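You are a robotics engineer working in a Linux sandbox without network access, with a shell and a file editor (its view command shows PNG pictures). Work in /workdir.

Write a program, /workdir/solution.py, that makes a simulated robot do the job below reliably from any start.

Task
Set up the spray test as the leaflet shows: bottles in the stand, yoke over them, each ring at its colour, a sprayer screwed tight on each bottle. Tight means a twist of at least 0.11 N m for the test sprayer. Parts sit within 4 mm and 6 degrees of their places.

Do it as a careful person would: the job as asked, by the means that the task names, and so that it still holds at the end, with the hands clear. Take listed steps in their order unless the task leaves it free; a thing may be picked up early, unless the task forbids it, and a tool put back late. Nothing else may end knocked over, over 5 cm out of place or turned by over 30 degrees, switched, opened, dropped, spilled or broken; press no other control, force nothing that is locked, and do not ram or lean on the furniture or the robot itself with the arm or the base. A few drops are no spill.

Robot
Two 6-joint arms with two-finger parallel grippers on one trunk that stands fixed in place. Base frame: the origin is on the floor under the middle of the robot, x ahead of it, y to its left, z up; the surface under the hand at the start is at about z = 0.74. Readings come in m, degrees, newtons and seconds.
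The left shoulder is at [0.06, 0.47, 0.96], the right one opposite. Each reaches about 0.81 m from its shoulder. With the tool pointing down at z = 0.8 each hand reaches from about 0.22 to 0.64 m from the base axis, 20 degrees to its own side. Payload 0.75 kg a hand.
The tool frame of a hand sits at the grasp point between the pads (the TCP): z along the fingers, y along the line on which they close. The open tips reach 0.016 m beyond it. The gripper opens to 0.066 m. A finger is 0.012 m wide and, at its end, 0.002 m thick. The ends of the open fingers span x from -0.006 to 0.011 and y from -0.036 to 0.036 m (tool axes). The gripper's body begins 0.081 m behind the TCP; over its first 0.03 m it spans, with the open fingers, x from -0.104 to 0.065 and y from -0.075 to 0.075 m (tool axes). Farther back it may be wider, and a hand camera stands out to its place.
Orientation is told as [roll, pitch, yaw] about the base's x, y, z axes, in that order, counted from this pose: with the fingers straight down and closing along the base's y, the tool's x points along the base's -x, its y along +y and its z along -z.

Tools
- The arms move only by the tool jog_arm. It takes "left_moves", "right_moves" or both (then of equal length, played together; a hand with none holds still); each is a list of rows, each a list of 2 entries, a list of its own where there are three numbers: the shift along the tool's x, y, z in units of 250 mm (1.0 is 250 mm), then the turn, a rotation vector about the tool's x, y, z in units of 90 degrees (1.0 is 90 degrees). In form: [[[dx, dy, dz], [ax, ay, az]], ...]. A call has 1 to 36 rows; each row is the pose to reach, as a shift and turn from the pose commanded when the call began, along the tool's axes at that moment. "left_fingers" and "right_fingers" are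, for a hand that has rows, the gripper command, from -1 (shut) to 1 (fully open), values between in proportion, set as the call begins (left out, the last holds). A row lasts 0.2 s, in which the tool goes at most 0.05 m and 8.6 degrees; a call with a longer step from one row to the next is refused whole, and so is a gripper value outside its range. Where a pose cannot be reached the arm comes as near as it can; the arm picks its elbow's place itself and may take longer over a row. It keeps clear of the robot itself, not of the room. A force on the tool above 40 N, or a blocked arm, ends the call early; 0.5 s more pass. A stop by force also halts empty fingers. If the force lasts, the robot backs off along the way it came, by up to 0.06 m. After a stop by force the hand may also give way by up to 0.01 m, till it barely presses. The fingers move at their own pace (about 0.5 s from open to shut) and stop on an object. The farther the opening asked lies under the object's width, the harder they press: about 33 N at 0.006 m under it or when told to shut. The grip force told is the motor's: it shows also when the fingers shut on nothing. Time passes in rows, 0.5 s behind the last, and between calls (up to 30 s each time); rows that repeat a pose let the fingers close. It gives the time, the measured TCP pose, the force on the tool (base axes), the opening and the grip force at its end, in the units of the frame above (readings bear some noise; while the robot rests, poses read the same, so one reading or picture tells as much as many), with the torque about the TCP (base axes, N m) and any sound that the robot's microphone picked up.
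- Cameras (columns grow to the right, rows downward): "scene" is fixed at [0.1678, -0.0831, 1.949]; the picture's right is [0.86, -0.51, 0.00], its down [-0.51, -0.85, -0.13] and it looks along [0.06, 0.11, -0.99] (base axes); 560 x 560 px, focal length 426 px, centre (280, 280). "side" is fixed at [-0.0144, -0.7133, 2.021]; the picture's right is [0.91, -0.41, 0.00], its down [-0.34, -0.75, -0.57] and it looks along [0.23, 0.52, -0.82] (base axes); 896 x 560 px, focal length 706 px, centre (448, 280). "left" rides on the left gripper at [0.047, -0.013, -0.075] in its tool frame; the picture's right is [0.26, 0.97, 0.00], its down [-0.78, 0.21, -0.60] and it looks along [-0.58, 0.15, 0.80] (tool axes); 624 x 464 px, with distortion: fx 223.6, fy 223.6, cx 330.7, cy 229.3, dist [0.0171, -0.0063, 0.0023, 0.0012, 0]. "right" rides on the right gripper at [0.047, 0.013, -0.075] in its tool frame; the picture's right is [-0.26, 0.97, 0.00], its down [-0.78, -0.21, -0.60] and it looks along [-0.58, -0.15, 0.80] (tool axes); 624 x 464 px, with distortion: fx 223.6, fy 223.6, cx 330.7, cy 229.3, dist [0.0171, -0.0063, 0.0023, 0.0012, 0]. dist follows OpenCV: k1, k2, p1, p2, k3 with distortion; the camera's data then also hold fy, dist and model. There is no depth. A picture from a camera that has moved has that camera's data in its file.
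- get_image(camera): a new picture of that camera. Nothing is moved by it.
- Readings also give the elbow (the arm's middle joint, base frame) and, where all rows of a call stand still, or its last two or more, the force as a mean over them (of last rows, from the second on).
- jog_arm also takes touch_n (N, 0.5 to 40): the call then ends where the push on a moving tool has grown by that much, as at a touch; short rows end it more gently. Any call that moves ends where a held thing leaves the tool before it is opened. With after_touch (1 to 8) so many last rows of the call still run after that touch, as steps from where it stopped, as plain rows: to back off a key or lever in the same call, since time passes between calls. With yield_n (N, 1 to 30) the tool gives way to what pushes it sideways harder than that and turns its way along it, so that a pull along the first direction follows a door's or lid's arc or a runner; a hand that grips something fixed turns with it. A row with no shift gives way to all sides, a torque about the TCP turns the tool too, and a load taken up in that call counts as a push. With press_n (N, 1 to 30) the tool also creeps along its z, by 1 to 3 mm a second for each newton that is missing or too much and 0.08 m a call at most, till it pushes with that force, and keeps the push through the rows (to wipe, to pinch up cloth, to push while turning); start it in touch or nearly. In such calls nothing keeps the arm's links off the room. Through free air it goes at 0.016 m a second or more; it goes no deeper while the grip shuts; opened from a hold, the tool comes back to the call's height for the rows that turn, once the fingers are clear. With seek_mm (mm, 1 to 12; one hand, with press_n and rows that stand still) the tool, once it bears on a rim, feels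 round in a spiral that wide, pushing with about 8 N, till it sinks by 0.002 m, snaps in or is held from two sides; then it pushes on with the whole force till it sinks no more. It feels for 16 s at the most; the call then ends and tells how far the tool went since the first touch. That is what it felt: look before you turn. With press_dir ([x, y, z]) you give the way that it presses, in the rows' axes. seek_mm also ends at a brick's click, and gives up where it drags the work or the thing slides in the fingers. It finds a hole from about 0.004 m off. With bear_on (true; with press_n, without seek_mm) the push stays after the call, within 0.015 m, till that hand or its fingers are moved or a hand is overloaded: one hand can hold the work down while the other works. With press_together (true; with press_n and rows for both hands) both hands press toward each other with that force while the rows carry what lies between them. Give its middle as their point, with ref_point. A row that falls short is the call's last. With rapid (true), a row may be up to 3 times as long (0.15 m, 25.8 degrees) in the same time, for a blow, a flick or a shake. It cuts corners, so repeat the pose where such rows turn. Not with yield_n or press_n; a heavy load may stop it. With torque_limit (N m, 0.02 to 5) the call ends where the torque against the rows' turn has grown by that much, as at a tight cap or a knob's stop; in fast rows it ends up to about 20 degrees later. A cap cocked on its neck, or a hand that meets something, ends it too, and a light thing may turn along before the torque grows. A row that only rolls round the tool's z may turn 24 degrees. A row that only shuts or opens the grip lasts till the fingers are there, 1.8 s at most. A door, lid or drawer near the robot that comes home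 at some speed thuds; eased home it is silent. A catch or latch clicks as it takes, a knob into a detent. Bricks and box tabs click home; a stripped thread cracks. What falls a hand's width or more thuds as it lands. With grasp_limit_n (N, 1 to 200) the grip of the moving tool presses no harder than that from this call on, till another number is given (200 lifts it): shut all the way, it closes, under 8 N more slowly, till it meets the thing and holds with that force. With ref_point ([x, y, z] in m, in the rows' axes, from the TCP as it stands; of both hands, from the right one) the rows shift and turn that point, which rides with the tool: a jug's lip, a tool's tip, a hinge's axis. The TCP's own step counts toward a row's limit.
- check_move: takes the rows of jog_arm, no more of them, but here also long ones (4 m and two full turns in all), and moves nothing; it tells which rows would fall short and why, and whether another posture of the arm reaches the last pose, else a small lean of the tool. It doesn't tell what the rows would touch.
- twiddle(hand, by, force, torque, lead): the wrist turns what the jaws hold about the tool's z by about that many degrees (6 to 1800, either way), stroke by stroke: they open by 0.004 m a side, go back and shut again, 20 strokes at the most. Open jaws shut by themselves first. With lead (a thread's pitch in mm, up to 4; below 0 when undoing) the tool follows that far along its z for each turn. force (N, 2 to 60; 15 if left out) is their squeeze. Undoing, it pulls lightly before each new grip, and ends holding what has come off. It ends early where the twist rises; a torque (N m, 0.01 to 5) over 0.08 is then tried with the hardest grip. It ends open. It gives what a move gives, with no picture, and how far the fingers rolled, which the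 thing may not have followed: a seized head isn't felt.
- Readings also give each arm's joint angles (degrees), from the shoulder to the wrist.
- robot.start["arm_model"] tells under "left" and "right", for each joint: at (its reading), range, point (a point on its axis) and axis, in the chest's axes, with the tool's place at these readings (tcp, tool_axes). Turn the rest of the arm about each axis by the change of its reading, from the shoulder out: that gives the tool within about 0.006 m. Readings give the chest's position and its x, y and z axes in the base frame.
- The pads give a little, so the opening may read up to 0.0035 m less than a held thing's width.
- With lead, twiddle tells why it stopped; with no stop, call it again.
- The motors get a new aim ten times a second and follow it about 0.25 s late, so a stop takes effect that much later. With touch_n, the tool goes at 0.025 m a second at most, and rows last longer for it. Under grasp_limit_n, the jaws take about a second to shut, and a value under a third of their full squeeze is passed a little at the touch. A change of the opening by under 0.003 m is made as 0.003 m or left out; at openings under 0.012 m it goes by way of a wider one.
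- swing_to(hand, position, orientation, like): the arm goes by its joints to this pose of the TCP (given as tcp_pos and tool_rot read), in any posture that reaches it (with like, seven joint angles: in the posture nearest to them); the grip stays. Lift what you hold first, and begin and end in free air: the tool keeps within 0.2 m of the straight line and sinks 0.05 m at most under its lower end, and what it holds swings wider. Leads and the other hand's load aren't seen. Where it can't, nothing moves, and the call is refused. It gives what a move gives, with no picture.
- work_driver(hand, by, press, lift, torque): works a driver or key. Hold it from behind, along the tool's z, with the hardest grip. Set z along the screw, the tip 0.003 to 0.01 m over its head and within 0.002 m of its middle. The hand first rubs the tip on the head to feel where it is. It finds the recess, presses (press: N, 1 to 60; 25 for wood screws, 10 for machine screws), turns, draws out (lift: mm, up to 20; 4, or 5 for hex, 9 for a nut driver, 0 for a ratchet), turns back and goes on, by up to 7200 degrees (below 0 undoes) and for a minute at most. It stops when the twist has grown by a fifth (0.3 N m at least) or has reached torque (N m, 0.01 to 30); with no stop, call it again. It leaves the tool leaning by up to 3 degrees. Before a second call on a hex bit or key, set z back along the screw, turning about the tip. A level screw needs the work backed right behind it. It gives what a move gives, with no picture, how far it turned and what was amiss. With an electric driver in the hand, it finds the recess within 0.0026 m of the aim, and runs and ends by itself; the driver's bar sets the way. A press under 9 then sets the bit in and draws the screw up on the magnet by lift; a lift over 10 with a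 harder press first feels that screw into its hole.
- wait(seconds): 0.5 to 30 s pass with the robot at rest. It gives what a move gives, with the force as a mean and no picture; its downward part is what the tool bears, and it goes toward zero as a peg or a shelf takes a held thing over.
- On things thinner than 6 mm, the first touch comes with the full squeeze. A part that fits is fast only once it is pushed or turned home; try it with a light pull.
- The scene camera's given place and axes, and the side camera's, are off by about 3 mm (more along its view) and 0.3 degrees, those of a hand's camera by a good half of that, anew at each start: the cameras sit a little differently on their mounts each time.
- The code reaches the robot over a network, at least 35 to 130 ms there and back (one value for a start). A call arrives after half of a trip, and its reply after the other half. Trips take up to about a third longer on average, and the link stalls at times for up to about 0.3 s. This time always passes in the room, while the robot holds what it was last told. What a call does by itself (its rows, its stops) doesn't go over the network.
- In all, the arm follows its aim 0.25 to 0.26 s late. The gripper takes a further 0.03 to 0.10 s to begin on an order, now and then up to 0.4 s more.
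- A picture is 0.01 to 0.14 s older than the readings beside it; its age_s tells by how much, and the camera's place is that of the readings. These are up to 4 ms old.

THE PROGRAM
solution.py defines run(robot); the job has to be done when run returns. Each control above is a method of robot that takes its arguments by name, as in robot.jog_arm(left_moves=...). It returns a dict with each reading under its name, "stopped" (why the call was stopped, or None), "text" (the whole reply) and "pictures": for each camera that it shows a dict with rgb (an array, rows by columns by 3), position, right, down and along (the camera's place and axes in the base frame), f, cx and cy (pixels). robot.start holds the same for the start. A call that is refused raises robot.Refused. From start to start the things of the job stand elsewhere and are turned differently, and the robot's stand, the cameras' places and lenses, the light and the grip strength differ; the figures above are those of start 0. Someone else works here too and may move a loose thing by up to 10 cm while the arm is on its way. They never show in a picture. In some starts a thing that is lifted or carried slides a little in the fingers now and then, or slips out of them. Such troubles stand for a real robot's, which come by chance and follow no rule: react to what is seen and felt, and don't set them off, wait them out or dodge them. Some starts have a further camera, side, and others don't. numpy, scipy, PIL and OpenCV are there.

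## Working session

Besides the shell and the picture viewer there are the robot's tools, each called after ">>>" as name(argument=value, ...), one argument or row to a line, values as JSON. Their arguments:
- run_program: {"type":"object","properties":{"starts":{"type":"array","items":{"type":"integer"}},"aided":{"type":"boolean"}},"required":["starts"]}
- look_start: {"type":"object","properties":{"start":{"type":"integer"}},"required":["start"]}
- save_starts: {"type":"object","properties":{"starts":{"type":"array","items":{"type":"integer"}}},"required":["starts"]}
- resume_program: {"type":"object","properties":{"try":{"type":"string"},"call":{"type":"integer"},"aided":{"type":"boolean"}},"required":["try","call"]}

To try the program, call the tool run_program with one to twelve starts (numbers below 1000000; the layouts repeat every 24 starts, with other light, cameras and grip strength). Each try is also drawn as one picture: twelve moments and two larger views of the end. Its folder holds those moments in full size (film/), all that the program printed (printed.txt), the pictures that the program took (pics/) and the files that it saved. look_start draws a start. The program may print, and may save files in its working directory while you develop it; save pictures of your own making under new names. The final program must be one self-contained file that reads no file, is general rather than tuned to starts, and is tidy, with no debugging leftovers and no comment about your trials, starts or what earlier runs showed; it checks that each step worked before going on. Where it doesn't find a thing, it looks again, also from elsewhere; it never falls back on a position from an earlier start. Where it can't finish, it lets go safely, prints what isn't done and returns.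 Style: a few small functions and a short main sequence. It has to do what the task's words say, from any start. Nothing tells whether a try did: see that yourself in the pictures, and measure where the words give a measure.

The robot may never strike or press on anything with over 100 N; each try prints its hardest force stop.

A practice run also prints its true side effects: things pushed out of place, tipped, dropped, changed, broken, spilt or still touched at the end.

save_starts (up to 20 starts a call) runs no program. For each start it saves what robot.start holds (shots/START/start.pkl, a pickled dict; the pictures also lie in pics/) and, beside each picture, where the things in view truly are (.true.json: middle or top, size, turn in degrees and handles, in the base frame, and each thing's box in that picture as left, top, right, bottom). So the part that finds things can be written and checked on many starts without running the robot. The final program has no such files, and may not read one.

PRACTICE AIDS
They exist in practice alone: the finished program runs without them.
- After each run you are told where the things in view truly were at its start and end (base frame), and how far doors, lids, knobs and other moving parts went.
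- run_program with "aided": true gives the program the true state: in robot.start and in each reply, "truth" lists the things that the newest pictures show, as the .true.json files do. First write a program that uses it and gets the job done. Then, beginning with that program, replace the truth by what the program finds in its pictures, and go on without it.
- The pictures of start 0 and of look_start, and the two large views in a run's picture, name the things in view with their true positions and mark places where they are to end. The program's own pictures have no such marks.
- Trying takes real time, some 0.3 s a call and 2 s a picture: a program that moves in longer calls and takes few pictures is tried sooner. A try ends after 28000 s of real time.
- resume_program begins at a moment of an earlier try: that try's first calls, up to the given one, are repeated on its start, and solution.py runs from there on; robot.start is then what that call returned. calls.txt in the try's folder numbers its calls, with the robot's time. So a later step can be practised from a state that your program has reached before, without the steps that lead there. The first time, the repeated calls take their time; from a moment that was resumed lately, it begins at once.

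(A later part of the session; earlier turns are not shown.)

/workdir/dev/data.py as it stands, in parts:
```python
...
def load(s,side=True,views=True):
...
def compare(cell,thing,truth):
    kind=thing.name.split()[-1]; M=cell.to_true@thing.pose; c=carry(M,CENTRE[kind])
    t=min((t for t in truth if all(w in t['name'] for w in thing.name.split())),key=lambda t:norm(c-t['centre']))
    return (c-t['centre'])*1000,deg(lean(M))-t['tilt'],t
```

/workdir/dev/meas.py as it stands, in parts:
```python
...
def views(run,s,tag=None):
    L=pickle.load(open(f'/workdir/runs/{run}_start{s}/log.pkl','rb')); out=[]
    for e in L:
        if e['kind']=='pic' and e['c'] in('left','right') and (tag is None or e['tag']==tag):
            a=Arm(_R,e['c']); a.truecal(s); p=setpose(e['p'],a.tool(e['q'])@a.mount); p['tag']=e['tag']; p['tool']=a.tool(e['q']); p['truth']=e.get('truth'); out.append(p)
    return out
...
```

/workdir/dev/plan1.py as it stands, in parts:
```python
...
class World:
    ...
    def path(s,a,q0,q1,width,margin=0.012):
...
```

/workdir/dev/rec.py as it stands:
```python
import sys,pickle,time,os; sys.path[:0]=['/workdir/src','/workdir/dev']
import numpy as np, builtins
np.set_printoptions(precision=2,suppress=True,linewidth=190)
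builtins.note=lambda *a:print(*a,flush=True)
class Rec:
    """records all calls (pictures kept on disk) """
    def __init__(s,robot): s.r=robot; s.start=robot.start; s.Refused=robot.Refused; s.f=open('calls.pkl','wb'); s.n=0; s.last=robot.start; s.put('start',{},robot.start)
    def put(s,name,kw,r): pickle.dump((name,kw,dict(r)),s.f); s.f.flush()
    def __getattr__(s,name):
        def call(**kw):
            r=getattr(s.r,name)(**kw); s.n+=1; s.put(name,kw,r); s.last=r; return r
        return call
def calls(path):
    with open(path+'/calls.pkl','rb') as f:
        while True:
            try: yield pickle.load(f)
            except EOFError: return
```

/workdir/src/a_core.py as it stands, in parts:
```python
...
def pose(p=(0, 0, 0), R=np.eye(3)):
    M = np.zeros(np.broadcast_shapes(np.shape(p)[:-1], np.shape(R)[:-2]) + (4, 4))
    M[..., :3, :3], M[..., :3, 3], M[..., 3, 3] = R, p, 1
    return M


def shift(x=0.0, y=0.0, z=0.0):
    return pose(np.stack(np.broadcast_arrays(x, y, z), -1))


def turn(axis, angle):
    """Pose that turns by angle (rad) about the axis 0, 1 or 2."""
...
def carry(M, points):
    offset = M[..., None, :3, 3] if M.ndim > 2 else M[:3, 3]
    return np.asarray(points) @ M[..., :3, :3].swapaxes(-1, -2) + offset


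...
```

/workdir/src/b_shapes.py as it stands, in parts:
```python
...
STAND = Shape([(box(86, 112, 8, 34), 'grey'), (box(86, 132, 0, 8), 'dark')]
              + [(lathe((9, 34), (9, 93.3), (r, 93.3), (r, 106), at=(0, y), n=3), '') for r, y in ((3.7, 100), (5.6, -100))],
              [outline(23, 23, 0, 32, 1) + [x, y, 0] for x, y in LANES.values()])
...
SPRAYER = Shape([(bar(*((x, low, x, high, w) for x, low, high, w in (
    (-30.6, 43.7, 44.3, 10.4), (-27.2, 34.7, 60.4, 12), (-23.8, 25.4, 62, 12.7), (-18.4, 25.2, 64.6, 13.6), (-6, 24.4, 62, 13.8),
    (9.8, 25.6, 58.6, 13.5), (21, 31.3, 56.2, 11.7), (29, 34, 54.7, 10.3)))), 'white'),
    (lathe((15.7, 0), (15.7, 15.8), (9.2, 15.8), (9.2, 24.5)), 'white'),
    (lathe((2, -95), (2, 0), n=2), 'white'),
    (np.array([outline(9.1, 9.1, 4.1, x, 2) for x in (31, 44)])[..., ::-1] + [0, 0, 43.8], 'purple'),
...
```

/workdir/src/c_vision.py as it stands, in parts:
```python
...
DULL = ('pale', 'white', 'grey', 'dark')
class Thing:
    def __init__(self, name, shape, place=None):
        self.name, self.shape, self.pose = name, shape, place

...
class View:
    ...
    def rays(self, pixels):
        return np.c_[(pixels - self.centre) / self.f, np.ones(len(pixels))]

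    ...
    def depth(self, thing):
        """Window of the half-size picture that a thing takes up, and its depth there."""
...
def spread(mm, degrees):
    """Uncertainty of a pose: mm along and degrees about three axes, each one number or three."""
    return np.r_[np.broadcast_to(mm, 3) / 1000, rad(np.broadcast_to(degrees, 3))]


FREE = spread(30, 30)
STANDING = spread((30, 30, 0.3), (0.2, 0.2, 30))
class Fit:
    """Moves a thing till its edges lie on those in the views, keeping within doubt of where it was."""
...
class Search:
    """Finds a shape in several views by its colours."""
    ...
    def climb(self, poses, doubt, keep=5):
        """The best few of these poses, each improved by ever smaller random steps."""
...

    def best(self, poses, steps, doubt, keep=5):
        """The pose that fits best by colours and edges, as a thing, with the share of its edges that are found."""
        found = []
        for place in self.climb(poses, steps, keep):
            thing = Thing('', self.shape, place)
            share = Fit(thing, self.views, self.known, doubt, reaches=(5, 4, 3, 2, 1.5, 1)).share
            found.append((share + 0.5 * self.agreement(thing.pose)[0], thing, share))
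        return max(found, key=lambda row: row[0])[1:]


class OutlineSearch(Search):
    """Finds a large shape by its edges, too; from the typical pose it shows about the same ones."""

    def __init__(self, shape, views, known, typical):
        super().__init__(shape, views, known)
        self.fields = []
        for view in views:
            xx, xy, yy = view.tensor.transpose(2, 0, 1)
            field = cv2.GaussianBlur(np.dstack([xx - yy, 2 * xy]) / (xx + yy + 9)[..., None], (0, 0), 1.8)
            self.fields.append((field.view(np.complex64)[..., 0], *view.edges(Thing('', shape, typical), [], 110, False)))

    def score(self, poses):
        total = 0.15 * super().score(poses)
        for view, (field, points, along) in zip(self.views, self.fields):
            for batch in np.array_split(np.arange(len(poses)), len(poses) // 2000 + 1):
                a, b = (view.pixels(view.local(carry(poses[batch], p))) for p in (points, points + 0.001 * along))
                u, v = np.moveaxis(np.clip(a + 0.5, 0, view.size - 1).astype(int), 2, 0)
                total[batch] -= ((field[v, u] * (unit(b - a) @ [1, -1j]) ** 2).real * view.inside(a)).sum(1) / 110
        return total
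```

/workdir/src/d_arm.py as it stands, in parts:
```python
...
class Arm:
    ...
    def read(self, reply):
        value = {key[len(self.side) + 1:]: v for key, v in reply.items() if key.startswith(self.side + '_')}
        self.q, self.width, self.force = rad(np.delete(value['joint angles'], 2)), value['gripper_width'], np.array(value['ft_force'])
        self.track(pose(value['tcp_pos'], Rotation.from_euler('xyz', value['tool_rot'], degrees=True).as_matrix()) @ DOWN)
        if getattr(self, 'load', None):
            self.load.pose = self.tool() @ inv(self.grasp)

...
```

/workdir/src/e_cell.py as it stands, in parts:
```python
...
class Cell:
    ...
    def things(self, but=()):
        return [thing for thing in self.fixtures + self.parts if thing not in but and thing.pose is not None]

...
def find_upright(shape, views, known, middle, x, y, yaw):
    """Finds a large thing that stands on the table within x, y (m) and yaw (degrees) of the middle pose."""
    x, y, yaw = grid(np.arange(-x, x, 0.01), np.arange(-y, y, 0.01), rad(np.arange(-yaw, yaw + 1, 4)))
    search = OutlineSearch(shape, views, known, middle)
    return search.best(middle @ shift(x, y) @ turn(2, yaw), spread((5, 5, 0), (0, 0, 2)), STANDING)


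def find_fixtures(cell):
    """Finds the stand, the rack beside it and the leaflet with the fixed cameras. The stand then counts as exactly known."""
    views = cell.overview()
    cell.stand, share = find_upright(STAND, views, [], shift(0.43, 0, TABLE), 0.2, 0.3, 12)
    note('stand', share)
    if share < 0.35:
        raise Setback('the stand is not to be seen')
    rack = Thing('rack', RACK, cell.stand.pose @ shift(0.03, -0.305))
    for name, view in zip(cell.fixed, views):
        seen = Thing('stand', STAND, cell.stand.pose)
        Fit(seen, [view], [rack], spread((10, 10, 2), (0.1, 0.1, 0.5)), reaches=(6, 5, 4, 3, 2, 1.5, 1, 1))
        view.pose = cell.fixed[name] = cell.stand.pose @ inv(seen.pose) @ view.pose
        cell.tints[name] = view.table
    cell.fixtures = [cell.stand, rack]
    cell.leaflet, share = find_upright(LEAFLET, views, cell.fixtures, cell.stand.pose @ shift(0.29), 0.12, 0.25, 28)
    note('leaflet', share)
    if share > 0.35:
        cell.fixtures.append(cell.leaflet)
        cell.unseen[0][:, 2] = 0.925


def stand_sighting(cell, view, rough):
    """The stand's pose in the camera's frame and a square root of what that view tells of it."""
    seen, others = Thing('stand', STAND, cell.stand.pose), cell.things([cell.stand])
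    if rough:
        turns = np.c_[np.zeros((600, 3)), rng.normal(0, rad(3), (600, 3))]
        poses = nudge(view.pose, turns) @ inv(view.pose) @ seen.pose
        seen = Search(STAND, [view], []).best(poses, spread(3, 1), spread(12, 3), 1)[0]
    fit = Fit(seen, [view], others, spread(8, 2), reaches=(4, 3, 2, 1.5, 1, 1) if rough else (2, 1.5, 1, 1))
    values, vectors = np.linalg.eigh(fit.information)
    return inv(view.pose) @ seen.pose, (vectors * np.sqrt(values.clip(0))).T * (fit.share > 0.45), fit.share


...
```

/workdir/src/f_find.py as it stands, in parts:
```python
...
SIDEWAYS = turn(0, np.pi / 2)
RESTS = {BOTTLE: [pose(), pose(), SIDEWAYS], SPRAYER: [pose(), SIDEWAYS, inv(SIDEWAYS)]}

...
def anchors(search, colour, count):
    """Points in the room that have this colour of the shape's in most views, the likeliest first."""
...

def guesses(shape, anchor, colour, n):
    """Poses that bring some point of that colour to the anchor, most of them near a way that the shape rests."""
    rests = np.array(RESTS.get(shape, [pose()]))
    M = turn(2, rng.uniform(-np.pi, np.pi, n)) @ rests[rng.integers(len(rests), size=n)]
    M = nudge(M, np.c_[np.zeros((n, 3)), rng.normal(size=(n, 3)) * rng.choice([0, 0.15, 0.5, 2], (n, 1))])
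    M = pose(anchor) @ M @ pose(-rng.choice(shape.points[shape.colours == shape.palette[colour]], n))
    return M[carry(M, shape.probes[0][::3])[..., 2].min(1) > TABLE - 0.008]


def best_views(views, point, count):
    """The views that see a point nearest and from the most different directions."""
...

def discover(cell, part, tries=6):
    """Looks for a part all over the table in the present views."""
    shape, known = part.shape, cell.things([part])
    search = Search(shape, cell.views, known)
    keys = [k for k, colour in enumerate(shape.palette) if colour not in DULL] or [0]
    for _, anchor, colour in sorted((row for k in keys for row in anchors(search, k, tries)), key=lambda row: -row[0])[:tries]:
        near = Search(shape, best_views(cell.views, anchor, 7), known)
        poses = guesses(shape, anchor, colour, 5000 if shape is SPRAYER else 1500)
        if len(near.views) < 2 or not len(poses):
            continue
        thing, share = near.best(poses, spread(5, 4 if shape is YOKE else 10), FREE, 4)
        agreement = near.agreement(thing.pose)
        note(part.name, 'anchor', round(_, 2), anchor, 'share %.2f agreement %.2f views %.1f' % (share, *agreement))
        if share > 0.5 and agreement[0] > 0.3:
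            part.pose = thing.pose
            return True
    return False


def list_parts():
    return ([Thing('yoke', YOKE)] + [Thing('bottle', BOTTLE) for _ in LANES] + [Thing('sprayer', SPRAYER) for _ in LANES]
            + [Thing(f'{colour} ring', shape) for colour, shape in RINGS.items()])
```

View /workdir/tmp/a.png

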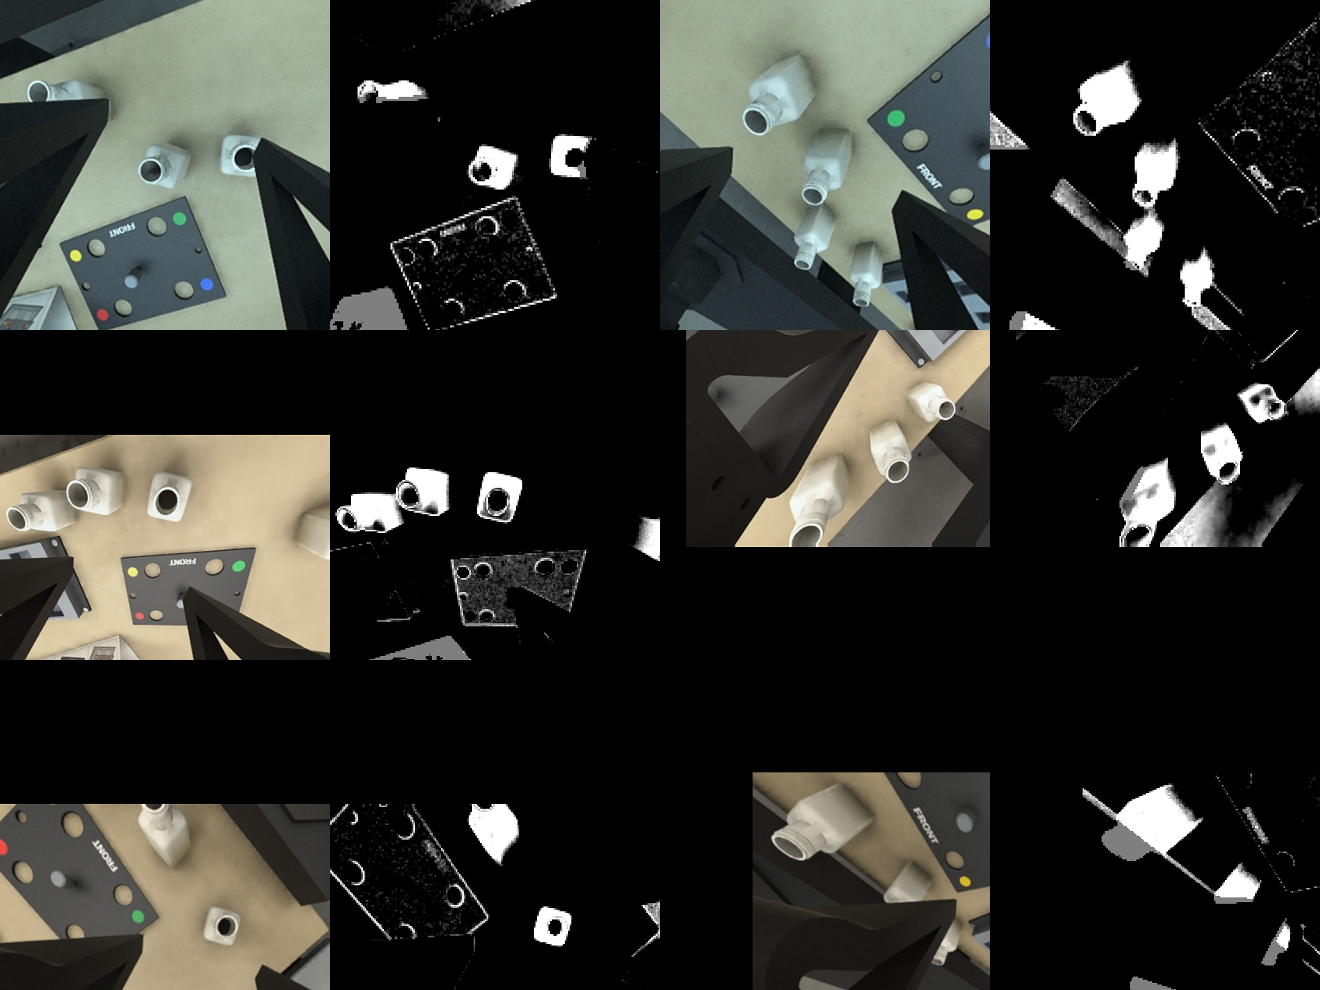

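```bash
cd /workdir; python3 - <<'EOF'
s=open('src/c_vision.py').read()
a=s.index('    def best(self'); b=s.index('\n\nclass OutlineSearch')
s=s[:a]+'''    def best(self, poses, doubt):
        """The one of these poses that fits best by edges and colours once it is fitted, as a thing, and its merit."""
        found = []
        for place in poses:
            thing = Thing('', self.shape, place)
            thing.share = Fit(thing, self.views, self.known, doubt, reaches=(5, 4, 3, 2, 1.5, 1)).share
            found.append((thing, thing.share + 0.3 * self.agreement(thing.pose)[0]))
        return max(found, key=lambda row: row[1])[0]
'''+s[b:]
s=s.replace("once it is fitted, as a thing, and its merit.","once it is fitted, as a thing.")
s=s.replace("self.name, self.shape, self.pose = name, shape, place","self.name, self.shape, self.pose, self.share = name, shape, place, 0.0")
open('src/c_vision.py','w').write(s)
s=open('src/e_cell.py').read()
s=s.replace("return search.best(middle @ shift(x, y) @ turn(2, yaw), spread((5, 5, 0), (0, 0, 2)), STANDING)","return search.best(search.climb(middle @ shift(x, y) @ turn(2, yaw), spread((5, 5, 0), (0, 0, 2))), STANDING)")
s=s.replace("cell.stand, share = find","cell.stand = find").replace("cell.leaflet, share = find","cell.leaflet = find")
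s=s.replace("    note('stand', share)\n    if share","    if cell.stand.share").replace("    note('leaflet', share)\n    if share","    if cell.leaflet.share")
s=s.replace("seen = Search(STAND, [view], []).best(poses, spread(3, 1), spread(12, 3), 1)[0]","search = OutlineSearch(STAND, [view], [], seen.pose)\n        seen = search.best(search.climb(poses, spread(3, 1), 2), spread(12, 3))")
open('src/e_cell.py','w').write(s)
s=open('src/f_find.py').read()
s=s.replace('''def guesses(shape, anchor, colour, n):
    """Poses that bring some point of that colour to the anchor, most of them near a way that the shape rests."""''','''def guesses(shape, anchor, colour, n, tilts):
    """Poses that bring some point of that colour to the anchor, tilted about so much from a way that the shape rests."""''')
s=s.replace("rng.choice([0, 0.15, 0.5, 2], (n, 1))","rng.choice(tilts, (n, 1))").replace("[pose(), pose(), SIDEWAYS]","[pose(), SIDEWAYS]")
a=s.index('def discover'); b=s.index('def list_parts')
s=s[:a]+'''def match_at(search, anchor, colour):
    """The best fit of a shape at an anchor; it is tried as it rests, then at any tilt."""
    shape, found = search.shape, []
    for n, tilts, steps in ((1200, [0], spread(5, (0, 0, 8))), (4000, [0.15, 0.5, 2], spread(5, 8))):
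        poses = guesses(shape, anchor, colour, n, tilts)
        if len(poses) and not (found and found[0].share > 0.72):
            found.append(search.best(search.climb(poses, steps, 3), FREE))
    thing = max(found, key=lambda thing: thing.share, default=Thing('', shape, pose(anchor)))
    return thing if thing.share > 0.72 else search.best(thing.pose @ turn(2, rad([-30, 0, 30])), FREE)


def discover(cell, part, tries=5):
    """Looks for a part all over the table in the present views."""
    shape, known = part.shape, cell.things([part])
    search = Search(shape, cell.views, known)
    keys = [k for k, colour in enumerate(shape.palette) if colour not in DULL] or [0]
    for _, anchor, colour in sorted((row for k in keys for row in anchors(search, k, tries)), key=lambda row: -row[0])[:tries]:
        near = Search(shape, best_views(cell.views, anchor, 7), known)
        thing = match_at(near, anchor, colour)
        agreement, seen = near.agreement(thing.pose)
        note(part.name, 'anchor', round(_, 2), anchor, 'share %.2f agreement %.2f views %.1f' % (thing.share, agreement, seen))
        if thing.share > 0.5 and agreement > 0.2 and seen > 1.5:
            part.pose, part.share = thing.pose, thing.share
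            return True
    return False


'''+s[b:]
open('src/f_find.py','w').write(s)
EOF
cat > tmp/t4.py <<'EOF'
import sys; sys.path[:0]=['/workdir/src','/workdir/dev']
from data import *
from f_find import *
import builtins
for s in map(int,sys.argv[1:]):
    cell,truth=load(s,side=s%2); cell.parts=list_parts(); t=time.time(); out=[]; sh=[]
    for p in cell.parts:
        log=[]; builtins.note=lambda *a:log.append(' '.join(map(str,a)))
        ok=discover(cell,p); sh.append(p.share)
        d,a,tr=compare(cell,p,truth) if ok else (np.ones(3)*99,0,None)
        if norm(d)>2.5 or (abs(a)>3) or len(log)>1: out+=log+['%s err %s %.1f'%(p.name,d,a)]
    print(s,'%.1fs'%(time.time()-t),np.array(sh)); [print('     ',o) for o in out]
    pickle.dump([(p.name,p.pose) for p in cell.parts],open(f'tmp/parts{s}.pkl','wb'))
EOF
export OMP_NUM_THREADS=1 OPENBLAS_NUM_THREADS=1; python3 tmp/t4.py $(seq 0 11) > tmp/o1 & python3 tmp/t4.py $(seq 12 23) > tmp/o2; wait; cat tmp/o1 tmp/o2
```

```text
0 8.0s [0.87 0.81 0.78 0.74 0.77 0.72 0.79 0.79 0.69 0.7  0.59 0.77 0.73]
      bottle anchor 0.88 [0.39 0.47 0.8 ] share 0.33 agreement 0.57 views 6.9
      bottle anchor 0.88 [0.42 0.47 0.78] share 0.74 agreement 0.38 views 6.7
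      bottle err [-0.18  0.42  0.46] 0.3
1 10.3s [0.87 0.81 0.79 0.76 0.78 0.7  0.62 0.74 0.61 0.67 0.69 0.77 0.73]
      yoke anchor 0.93 [ 0.28 -0.18  0.75] share 0.17 agreement 0.22 views 5.1
      yoke anchor 0.92 [ 0.29 -0.24  0.74] share 0.19 agreement -0.17 views 1.8
      yoke anchor 0.92 [0.44 0.25 0.74] share 0.87 agreement 0.80 views 5.3
      yoke err [-0.71  0.45 -0.99] 0.3
      bottle anchor 0.88 [0.29 0.41 0.78] share 0.42 agreement 0.62 views 6.2
      bottle anchor 0.87 [0.31 0.4  0.8 ] share 0.76 agreement 0.59 views 6.7
      bottle err [-0.67  0.24  0.35] 0.2
      blue ring anchor 0.9 [ 0.26 -0.35  0.74] share 0.67 agreement 0.63 views 4.6
      blue ring err [-0.42 -0.27  0.45] 3.4
      red ring anchor 0.93 [ 0.28 -0.18  0.75] share 0.69 agreement 0.95 views 6.7
      red ring err [ 0.03 -0.28  1.31] 3.1
2 9.3s [0.81 0.74 0.81 0.72 0.71 0.76 0.7  0.66 0.81 0.59 0.63 0.7  0.67]
      sprayer anchor 0.73 [ 0.26 -0.34  0.75] share 0.69 agreement 0.05 views 2.9
      sprayer anchor 0.7 [ 0.4  -0.31  0.77] share 0.81 agreement 0.35 views 4.7
      sprayer err [0.03 0.73 1.58] 1.1
      blue ring anchor 0.88 [ 0.25 -0.32  0.75] share 0.59 agreement 0.46 views 5.7
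      blue ring err [ 0.56 -0.09  1.83] 177.2
      green ring anchor 0.86 [ 0.25 -0.48  0.75] share 0.70 agreement 0.73 views 6.9
      green ring err [0.1  0.73 1.12] 8.1
3 8.0s [0.85 0.79 0.73 0.73 0.75 0.74 0.68 0.75 0.75 0.7  0.7  0.74 0.75]
4 11.1s [0.8  0.73 0.8  0.76 0.75 0.68 0.62 0.66 0.73 0.6  0.64 0.64 0.  ]
      green ring anchor 0.8 [ 0.35 -0.46  0.74] share 0.64 agreement 0.72 views 6.6
      green ring err [-0.79 -0.24  0.65] 4.0
      yellow ring anchor 0.88 [ 0.27 -0.26  0.75] share 0.48 agreement 0.71 views 4.6
      yellow ring anchor 0.88 [ 0.28 -0.24  0.74] share 0.48 agreement 0.72 views 4.6
      yellow ring anchor 0.88 [ 0.27 -0.24  0.76] share 0.47 agreement 0.70 views 4.6
      yellow ring anchor 0.87 [ 0.27 -0.25  0.74] share 0.49 agreement 0.70 views 4.6
      yellow ring anchor 0.86 [ 0.28 -0.26  0.75] share 0.48 agreement 0.70 views 4.6
      yellow ring err [99. 99. 99.] 0.0
5 13.3s [0.88 0.76 0.71 0.68 0.64 0.67 0.74 0.66 0.52 0.61 0.66 0.67 0.59]
      yoke anchor 0.93 [ 0.37 -0.19  0.75] share 0.12 agreement 0.19 views 4.6
      yoke anchor 0.91 [ 0.41 -0.5   0.74] share 0.13 agreement -0.04 views 4.8
      yoke anchor 0.91 [ 0.41 -0.33  0.74] share 0.17 agreement -0.38 views 3.2
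      yoke anchor 0.89 [0.6  0.13 0.74] share 0.88 agreement 0.77 views 5.2
      yoke err [-0.13  0.75 -0.42] 0.4
      bottle anchor 0.84 [0.37 0.22 0.78] share 0.38 agreement 0.42 views 6.7
      bottle anchor 0.83 [0.4  0.22 0.78] share 0.68 agreement 0.46 views 6.5
      bottle err [-1.09  0.5   0.02] 0.4
      bottle anchor 0.83 [ 0.18 -0.7   0.82] share 0.13 agreement 0.79 views 6.8
      bottle anchor 0.83 [0.47 0.43 0.78] share 0.64 agreement 0.41 views 7.0
      bottle err [-1.68  0.69  1.14] 0.3
      blue ring anchor 0.85 [ 0.38 -0.44  0.75] share 0.61 agreement 0.52 views 5.7
      blue ring err [-0.63 -0.27  2.37] 3.4
      red ring anchor 0.93 [ 0.37 -0.19  0.75] share 0.66 agreement 0.94 views 6.6
      red ring err [-0.46  0.45  2.52] 2.3
      yellow ring anchor 0.91 [ 0.41 -0.33  0.74] share 0.59 agreement 0.70 views 4.0
      yellow ring err [-0.2  -1.11  2.63] 6.5
6 9.6s [0.85 0.73 0.71 0.68 0.7  0.69 0.78 0.69 0.69 0.62 0.71 0.75 0.74]
7 8.6s [0.92 0.84 0.81 0.76 0.78 0.74 0.77 0.67 0.73 0.7  0.71 0.69 0.75]
8 12.5s [0.83 0.76 0.75 0.76 0.71 0.66 0.72 0.65 0.67 0.64 0.67 0.68 0.66]
      yoke anchor 0.93 [ 0.26 -0.08  0.75] share 0.18 agreement -0.21 views 3.4
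      yoke anchor 0.92 [ 0.29 -0.21  0.74] share 0.23 agreement -0.27 views 2.0
      yoke anchor 0.91 [0.4  0.17 0.75] share 0.83 agreement 0.54 views 5.1
      yoke err [ 0.18  0.05 -0.34] 0.2
      sprayer anchor 0.67 [ 0.47 -0.19  0.74] share 0.26 agreement -0.44 views 1.7
      sprayer anchor 0.53 [ 0.5  -0.44  0.76] share 0.67 agreement 0.52 views 4.6
      sprayer err [-0.17 -0.56  2.23] 0.6
      red ring anchor 0.93 [ 0.26 -0.07  0.74] share 0.67 agreement 0.93 views 7.0
      red ring err [-0.95 -0.12  2.03] 3.1
9 10.9s [0.78 0.76 0.76 0.76 0.7  0.72 0.7  0.72 0.78 0.72 0.67 0.7  0.66]
      bottle anchor 0.91 [0.28 0.2  0.8 ] share 0.27 agreement 0.70 views 6.9
      bottle anchor 0.9 [0.28 0.23 0.78] share 0.26 agreement 0.68 views 6.9
      bottle anchor 0.9 [0.3  0.28 0.8 ] share 0.76 agreement 0.53 views 6.8
      bottle err [0.05 0.11 0.91] 0.3
10 9.6s [0.83 0.8  0.73 0.78 0.81 0.56 0.65 0.72 0.64 0.64 0.69 0.73 0.68]
11 11.0s [0.76 0.75 0.67 0.74 0.81 0.56 0.65 0.68 0.68 0.67 0.61 0.67 0.62]
      blue ring anchor 0.87 [ 0.27 -0.24  0.75] share 0.67 agreement 0.45 views 7.0
      blue ring err [0.72 0.11 1.34] 3.4
12 15.2s [0.81 0.72 0.74 0.62 0.   0.69 0.65 0.66 0.7  0.67 0.64 0.69 0.65]
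      yoke anchor 0.91 [ 0.25 -0.23  0.75] share 0.60 agreement -0.23 views 1.1
      yoke anchor 0.91 [ 0.27 -0.2   0.75] share 0.15 agreement -0.09 views 3.0
      yoke anchor 0.9 [ 0.31 -0.26  0.74] share 0.20 agreement -0.36 views 2.2
      yoke anchor 0.9 [0.52 0.18 0.75] share 0.81 agreement 0.69 views 4.8
      yoke err [ 1.15 -0.23  0.2 ] 0.3
      bottle anchor 0.86 [0.26 0.36 0.79] share 0.29 agreement 0.63 views 6.6
      bottle anchor 0.86 [0.3  0.34 0.8 ] share 0.32 agreement 0.69 views 6.7
      bottle anchor 0.85 [0.27 0.41 0.77] share 0.30 agreement 0.65 views 6.7
      bottle anchor 0.85 [0.28 0.37 0.82] share 0.34 agreement 0.70 views 6.7
      bottle anchor 0.84 [0.29 0.41 0.8 ] share 0.62 agreement 0.58 views 6.6
      bottle err [0.24 0.03 1.33] 0.5
      bottle anchor 0.8 [0.27 0.34 0.78] share 0.48 agreement 0.36 views 5.4
      bottle anchor 0.78 [ 0.14 -0.7   0.82] share 0.10 agreement 0.95 views 5.4
      bottle anchor 0.78 [ 0.15 -0.77  0.8 ] share 0.12 agreement 0.90 views 6.5
      bottle anchor 0.77 [ 0.19 -0.74  0.75] share 0.14 agreement 0.69 views 6.0
      bottle anchor 0.77 [ 0.17 -0.74  0.81] share 0.15 agreement 0.87 views 7.0
      bottle err [99. 99. 99.] 0.0
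13 8.9s [0.85 0.82 0.81 0.74 0.77 0.64 0.73 0.7  0.62 0.67 0.67 0.73 0.66]
      blue ring anchor 0.87 [ 0.25 -0.33  0.74] share 0.67 agreement 0.33 views 5.6
      blue ring err [ 0.56 -0.75  1.86] 3.4
14 8.2s [0.84 0.77 0.77 0.8  0.77 0.76 0.73 0.76 0.68 0.62 0.66 0.72 0.69]
15 11.4s [0.92 0.82 0.79 0.78 0.77 0.73 0.71 0.67 0.77 0.72 0.76 0.82 0.76]
      bottle anchor 0.91 [ 0.51 -0.05  0.77] share 0.42 agreement 0.10 views 4.1
      bottle anchor 0.91 [0.3  0.36 0.79] share 0.82 agreement 0.60 views 5.6
      bottle err [-0.39 -0.12  0.36] 0.1
      bottle anchor 0.91 [ 0.51 -0.06  0.77] share 0.31 agreement 0.18 views 3.2
      bottle anchor 0.9 [0.33 0.27 0.78] share 0.79 agreement 0.57 views 6.0
      bottle err [0.11 0.45 0.84] 0.1
      bottle anchor 0.92 [ 0.51 -0.06  0.77] share 0.28 agreement 0.21 views 3.9
      bottle anchor 0.89 [0.27 0.28 0.78] share 0.78 agreement 0.61 views 6.4
      bottle err [-0.22  0.67  0.56] 0.2
      bottle anchor 0.91 [ 0.51 -0.06  0.77] share 0.31 agreement 0.19 views 4.6
      bottle anchor 0.88 [0.3  0.55 0.78] share 0.77 agreement 0.51 views 6.9
      bottle err [0.37 0.13 1.11] 0.3
      sprayer anchor 0.68 [ 0.48 -0.05  0.75] share 0.36 agreement -0.02 views 2.1
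      sprayer anchor 0.67 [ 0.54 -0.34  0.75] share 0.71 agreement 0.00 views 3.0
      sprayer anchor 0.66 [ 0.51 -0.15  0.76] share 0.77 agreement 0.54 views 5.2
      sprayer err [-0.48  0.51  1.49] 0.2
16 13.3s [0.72 0.64 0.63 0.67 0.75 0.64 0.7  0.63 0.62 0.56 0.68 0.65 0.61]
      yoke anchor 0.92 [ 0.3  -0.16  0.75] share 0.13 agreement 0.36 views 2.9
      yoke anchor 0.92 [ 0.35 -0.24  0.75] share 0.11 agreement -0.06 views 4.4
      yoke anchor 0.88 [ 0.3  -0.4   0.75] share 0.19 agreement 0.48 views 3.6
      yoke anchor 0.88 [ 0.31 -0.32  0.74] share 0.10 agreement 0.25 views 3.5
      yoke anchor 0.83 [0.66 0.3  0.74] share 0.72 agreement 0.56 views 4.7
      yoke err [ 0.8   0.79 -0.77] 0.2
      bottle anchor 0.88 [0.41 0.46 0.8 ] share 0.67 agreement 0.45 views 6.4
      bottle err [-1.87  2.23  0.64] 0.3
      green ring anchor 0.88 [ 0.29 -0.43  0.74] share 0.65 agreement 0.79 views 7.0
      green ring err [-1.18  0.12  1.13] 3.9
      yellow ring anchor 0.92 [ 0.35 -0.24  0.75] share 0.61 agreement 0.92 views 6.7
      yellow ring err [-0.93  0.66  1.12] 5.7
17 12.0s [0.89 0.71 0.76 0.77 0.8  0.61 0.69 0.71 0.69 0.62 0.68 0.72 0.68]
      yoke anchor 0.92 [0.31 0.03 0.74] share 0.11 agreement 0.26 views 3.8
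      yoke anchor 0.91 [ 0.32 -0.13  0.74] share 0.45 agreement 0.36 views 2.2
      yoke anchor 0.9 [0.55 0.33 0.74] share 0.89 agreement 0.85 views 5.6
      yoke err [0.13 0.41 0.31] 0.2
      bottle anchor 0.89 [0.33 0.33 0.78] share 0.47 agreement 0.45 views 4.6
      bottle anchor 0.89 [0.35 0.39 0.77] share 0.76 agreement 0.47 views 5.1
      bottle err [0.03 0.09 0.72] 0.2
18 11.3s [0.83 0.71 0.6  0.68 0.72 0.7  0.68 0.67 0.59 0.63 0.59 0.56 0.6 ]
      bottle anchor 0.88 [0.39 0.49 0.79] share 0.68 agreement 0.56 views 6.1
      bottle err [-0.85 -1.46  2.41] 0.2
      green ring anchor 0.88 [ 0.43 -0.39  0.75] share 0.56 agreement 0.67 views 6.0
      green ring err [-1.01 -0.85  1.46] 3.7
      yellow ring anchor 0.87 [ 0.41 -0.2   0.74] share 0.60 agreement 0.70 views 3.9
      yellow ring err [-0.31 -0.41  1.96] 5.9
19 12.7s [0.85 0.78 0.79 0.73 0.73 0.66 0.62 0.72 0.71 0.63 0.7  0.68 0.65]
      yoke anchor 0.91 [ 0.29 -0.15  0.75] share 0.26 agreement 0.06 views 2.8
      yoke anchor 0.9 [ 0.34 -0.16  0.75] share 0.19 agreement -0.41 views 1.9
      yoke anchor 0.88 [0.49 0.47 0.75] share 0.85 agreement 0.70 views 6.3
      yoke err [-0.74  0.73  0.11] 0.1
      bottle anchor 0.9 [0.29 0.33 0.78] share 0.34 agreement 0.76 views 5.8
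      bottle anchor 0.9 [0.29 0.32 0.81] share 0.78 agreement 0.55 views 6.2
      bottle err [-0.59  0.14  0.43] 0.1
20 10.8s [0.89 0.75 0.76 0.8  0.77 0.68 0.64 0.68 0.7  0.7  0.7  0.73 0.76]
      yoke anchor 0.91 [ 0.46 -0.19  0.75] share 0.64 agreement -0.20 views 0.4
      yoke anchor 0.91 [0.49 0.21 0.74] share 0.89 agreement 0.83 views 5.8
      yoke err [-0.55  0.13  0.11] 0.2
      bottle anchor 0.9 [0.43 0.19 0.78] share 0.33 agreement 0.59 views 6.4
      bottle anchor 0.89 [0.41 0.17 0.81] share 0.75 agreement 0.45 views 6.8
      bottle err [0.25 0.09 0.61] 0.0
      green ring anchor 0.86 [ 0.36 -0.51  0.75] share 0.73 agreement 0.75 views 7.0
      green ring err [0.3  0.57 1.44] 4.4
21 10.9s [0.9  0.72 0.77 0.68 0.7  0.67 0.65 0.71 0.67 0.59 0.65 0.68 0.59]
22 8.9s [0.84 0.8  0.75 0.68 0.77 0.72 0.68 0.76 0.76 0.58 0.68 0.75 0.7 ]
      blue ring anchor 0.64 [ 0.45 -0.31  0.74] share 0.58 agreement 0.23 views 2.6
      blue ring err [-0.29 -0.36 -0.58] 14.5
23 8.9s [0.89 0.8  0.74 0.72 0.74 0.64 0.74 0.72 0.69 0.69 0.66 0.68 0.66]
      sprayer anchor 0.91 [ 0.65 -0.25  0.76] share 0.64 agreement 0.60 views 6.2
      sprayer err [ 2.12 -1.5  -1.54] -0.1
      yellow ring anchor 0.91 [ 0.42 -0.35  0.74] share 0.66 agreement 0.92 views 5.1
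      yellow ring err [ 1.42 -0.48  0.72] 3.6
```

```bash
cd /workdir; cat > tmp/t6.py <<'EOF'
import sys; sys.path[:0]=['/workdir/src','/workdir/dev']
from data import *
from f_find import *
import collections
S=collections.defaultdict(list)
for s in range(0,24):
    cell,truth=load(s); cell.parts=list_parts()
    for p,(n,M) in zip(cell.parts,pickle.load(open(f'tmp/parts{s}.pkl','rb'))): p.pose=M
    T=cell.things()
    for v in cell.views[2:-2:2]:
        near=np.full(v.tint.shape[:2],np.inf); idx=np.full(near.shape,-1)
        for k,t in enumerate(v.screens+T):
            w,d=v.depth(t); m=d<near[w]; near[w][m]=d[m]; idx[w][m]=k-len(v.screens) if k>=len(v.screens) else -2
        for k,t in enumerate(T):
            if not t.shape.palette: continue
            m=cv2.erode((idx==k).astype(np.uint8),np.ones((2,2) if 'ring' in t.name else (3,3),np.uint8))>0
            if m.sum()<5: continue
            vv,uu=np.nonzero(m); sel=rng.permutation(len(vv))[:150]; vv,uu=vv[sel],uu[sel]
            P=carry(inv(t.pose)@v.pose,v.rays(np.c_[uu,vv]*2.)*near[vv,uu,None]); d,j=cKDTree(t.shape.points).query(P,k=6)
            for c in t.shape.palette:
                ok=(t.shape.colours[j]==c).all(1); S[t.name.split()[-1],c].append(v.tint[vv[ok],uu[ok]]-v.table)
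        vv,uu=np.nonzero(cv2.erode((idx==-1).astype(np.uint8),np.ones((5,5),np.uint8))); sel=rng.permutation(len(vv))[:500]; vv,uu=vv[sel],uu[sel]
        r=v.rays(np.c_[uu,vv]*2.)@v.pose[:3,:3].T; P=v.pose[:3,3]+r*((TABLE-v.pose[2,3])/r[:,2:])-cell.stand.pose[:3,3]
        ok=(r[:,2]<0)&(P[:,0]>-.17)&(P[:,0]<.3)&(abs(P[:,1])<.5); S['table',''].append(v.tint[vv[ok],uu[ok]]-v.table)
for k,a in sorted(S.items()):
    a=np.concatenate(a); q=np.percentile(a,[3,15,50,85,97],axis=0); print(k,len(a),*q.T, COLOURS.get(k[1]))
EOF
python3 tmp/t6.py
```

```text
('bottle', np.str_('pale')) 92395 [-0.09 -0.07 -0.06 -0.01  0.01] [-0.16 -0.14 -0.1  -0.01  0.03] [-0.82 -0.49 -0.1   0.16  0.31] ((-0.11, -0.18, -0.7), (-0.015, -0.05, 1))
('leaflet', np.str_('pale')) 31136 [-0.11 -0.08 -0.06 -0.05 -0.02] [-0.24 -0.18 -0.14 -0.12 -0.09] [-1.31 -0.94  0.01  0.18  0.26] ((-0.11, -0.18, -0.7), (-0.015, -0.05, 1))
('rack', np.str_('dark')) 17782 [-0.13 -0.1  -0.01  0.01  0.02] [-0.24 -0.22 -0.02  0.01  0.03] [-1.48 -1.17 -0.39 -0.    0.09] ((-0.17, -0.32, -3), (-0.03, -0.1, -0.42))
('ring', np.str_('blue')) 12422 [-0.49 -0.4  -0.2  -0.01  0.01] [-0.86 -0.79 -0.56 -0.04  0.01] [-1.38 -1.02 -0.46 -0.19 -0.02] ((-2, -3, -3), (-0.13, -0.36, 1))
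('ring', np.str_('green')) 9140 [-0.99 -0.82 -0.43 -0.02  0.  ] [-0.02  0.02  0.21  0.42  0.52] [-1.48 -1.12 -0.49 -0.21 -0.03] ((-3, -0.05, -3), (-0.22, 2, 1))
('ring', np.str_('red')) 16719 [0.   0.03 0.52 0.91 1.11] [-0.15 -0.1  -0.02  0.02  0.09] [-1.46 -1.01 -0.44 -0.2  -0.03] ((0.18, -0.4, -3), (3, 0.2, 1))
('ring', np.str_('yellow')) 13361 [-0.01  0.01  0.05  0.11  0.15] [-0.    0.04  0.53  1.04  1.51] [-1.27 -0.89 -0.33 -0.08  0.02] ((-0.15, 0.2, -3), (0.22, 3, 1))
('sprayer', np.str_('purple')) 14121 [-0.07 -0.04 -0.    0.02  0.05] [-1.2  -1.11 -0.82 -0.01  0.01] [-1.31 -0.97 -0.38 -0.03  0.09] ((-0.12, -3, -3), (0.12, -0.42, 1))
('sprayer', np.str_('white')) 71654 [-0.12 -0.1  -0.09 -0.03  0.01] [-0.32 -0.25 -0.23 -0.12  0.01] [-0.83 -0.36  0.11  0.36  0.44] ((-0.13, -0.36, -0.7), (-0.03, -0.14, 1))
('stand', np.str_('dark')) 13347 [-0.11 -0.08 -0.    0.    0.01] [-0.22 -0.19 -0.01  0.01  0.02] [-1.25 -0.86 -0.11  0.05  0.13] ((-0.17, -0.32, -3), (-0.03, -0.1, -0.42))
('stand', np.str_('grey')) 31189 [-0.14 -0.12 -0.12 -0.11 -0.08] [-0.24 -0.23 -0.22 -0.21 -0.16] [-1.27 -0.7  -0.1   0.    0.05] ((-0.17, -0.32, -0.5), (-0.06, -0.15, 0.15))
('table', '') 79920 [-0.01 -0.01 -0.    0.01  0.01] [-0.03 -0.02 -0.    0.01  0.02] [-0.24 -0.1   0.01  0.09  0.15] None
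('yoke', np.str_('blue')) 77 [-0.62 -0.55 -0.45 -0.4  -0.33] [-0.86 -0.83 -0.77 -0.7  -0.62] [-0.43 -0.38 -0.29 -0.23 -0.17] ((-2, -3, -3), (-0.13, -0.36, 1))
('yoke', np.str_('dark')) 39588 [-0.12 -0.11 -0.09 -0.    0.01] [-0.22 -0.21 -0.19 -0.    0.01] [-0.99 -0.86 -0.67  0.01  0.11] ((-0.17, -0.32, -3), (-0.03, -0.1, -0.42))
('yoke', np.str_('green')) 56 [-1.07 -1.03 -0.88 -0.73 -0.58] [0.15 0.23 0.3  0.37 0.39] [-0.56 -0.45 -0.36 -0.28 -0.21] ((-3, -0.05, -3), (-0.22, 2, 1))
('yoke', np.str_('red')) 195 [0.6  0.77 0.9  1.05 1.11] [-0.18 -0.16 -0.15 -0.14 -0.12] [-0.49 -0.43 -0.36 -0.27 -0.21] ((0.18, -0.4, -3), (3, 0.2, 1))
('yoke', np.str_('yellow')) 191 [-0.09 -0.06  0.    0.04  0.05] [0.45 0.61 0.79 0.96 1.13] [-0.15 -0.06 -0.    0.05  0.08] ((-0.15, 0.2, -3), (0.22, 3, 1))
```

```bash
cd /workdir; python3 - <<'EOF'
import pickle,numpy as np,sys
sys.path[:0]=['src','dev']
from b_shapes import *
np.set_printoptions(precision=3,suppress=True,linewidth=170)
U=[]
for s in range(24):
    for n,M in pickle.load(open(f'tmp/parts{s}.pkl','rb')):
        if n=='sprayer' and M[2,2]<.95: U.append(np.r_[M[2,:3],(M[2,3]-.74)*1000,(carry(M,SPRAYER.points)[:,2].min()-.74)*1000,s])
U=np.array(U); U[:,1]=abs(U[:,1]); U=U[np.argsort(U[:,2])]
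print(len(U)); print(U[:16]); print(U[16:-6:6]); print(U[-6:])
EOF
```

```text
73
[[-0.152  0.944 -0.293 32.362  1.232  0.   ]
 [-0.06   0.958 -0.28  31.149  1.024 18.   ]
 [-0.079  0.957 -0.279 31.939  1.959  5.   ]
 [-0.015  0.972 -0.233 28.662  0.69  14.   ]
 [-0.062  0.973 -0.223 27.995  1.146  9.   ]
 [-0.033  0.978 -0.207 25.933 -0.142 17.   ]
 [-0.137  0.969 -0.206 27.117  0.96   4.   ]
 [ 0.047  0.982 -0.185 26.384  0.335  4.   ]
 [-0.036  0.986 -0.161 24.089  0.731 22.   ]
 [-0.044  0.987 -0.152 23.255  0.517  9.   ]
 [-0.02   0.989 -0.147 22.916  0.335 17.   ]
 [-0.25   0.961 -0.121 28.19   2.652 22.   ]
 [-0.023  0.994 -0.106 19.664 -0.396 23.   ]
 [-0.033  0.998 -0.053 18.818  1.93  21.   ]
 [-0.006  0.999 -0.053 16.851 -0.105 14.   ]
 [-0.014  0.999 -0.051 17.113  0.299 20.   ]]
[[-0.008  0.999 -0.051 16.743 -0.059 23.   ]
 [-0.01   0.999 -0.048 17.223  0.629  2.   ]
 [-0.015  0.999 -0.044 16.62   0.278 13.   ]
 [ 0.002  0.999 -0.041 15.578 -0.726 11.   ]
 [-0.007  0.999 -0.033 16.443  0.38  11.   ]
 [-0.123  0.992 -0.022 16.535  0.544  3.   ]
 [ 0.123  0.992  0.007 15.53  -0.183 16.   ]
 [-0.192  0.98   0.049 18.241  2.897  5.   ]
 [-0.019  0.995  0.098 17.279  1.978  6.   ]]
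[[-0.237  0.963  0.132 17.006  1.873 19.   ]
 [ 0.002  0.991  0.136 16.7    1.513 19.   ]
 [-0.248  0.959  0.136 16.142  0.99  13.   ]
 [-0.034  0.99   0.137 17.899  2.789  2.   ]
 [-0.572  0.801  0.176 28.268  2.085  4.   ]
 [-0.038  0.44   0.897 86.801  1.153 17.   ]]
```

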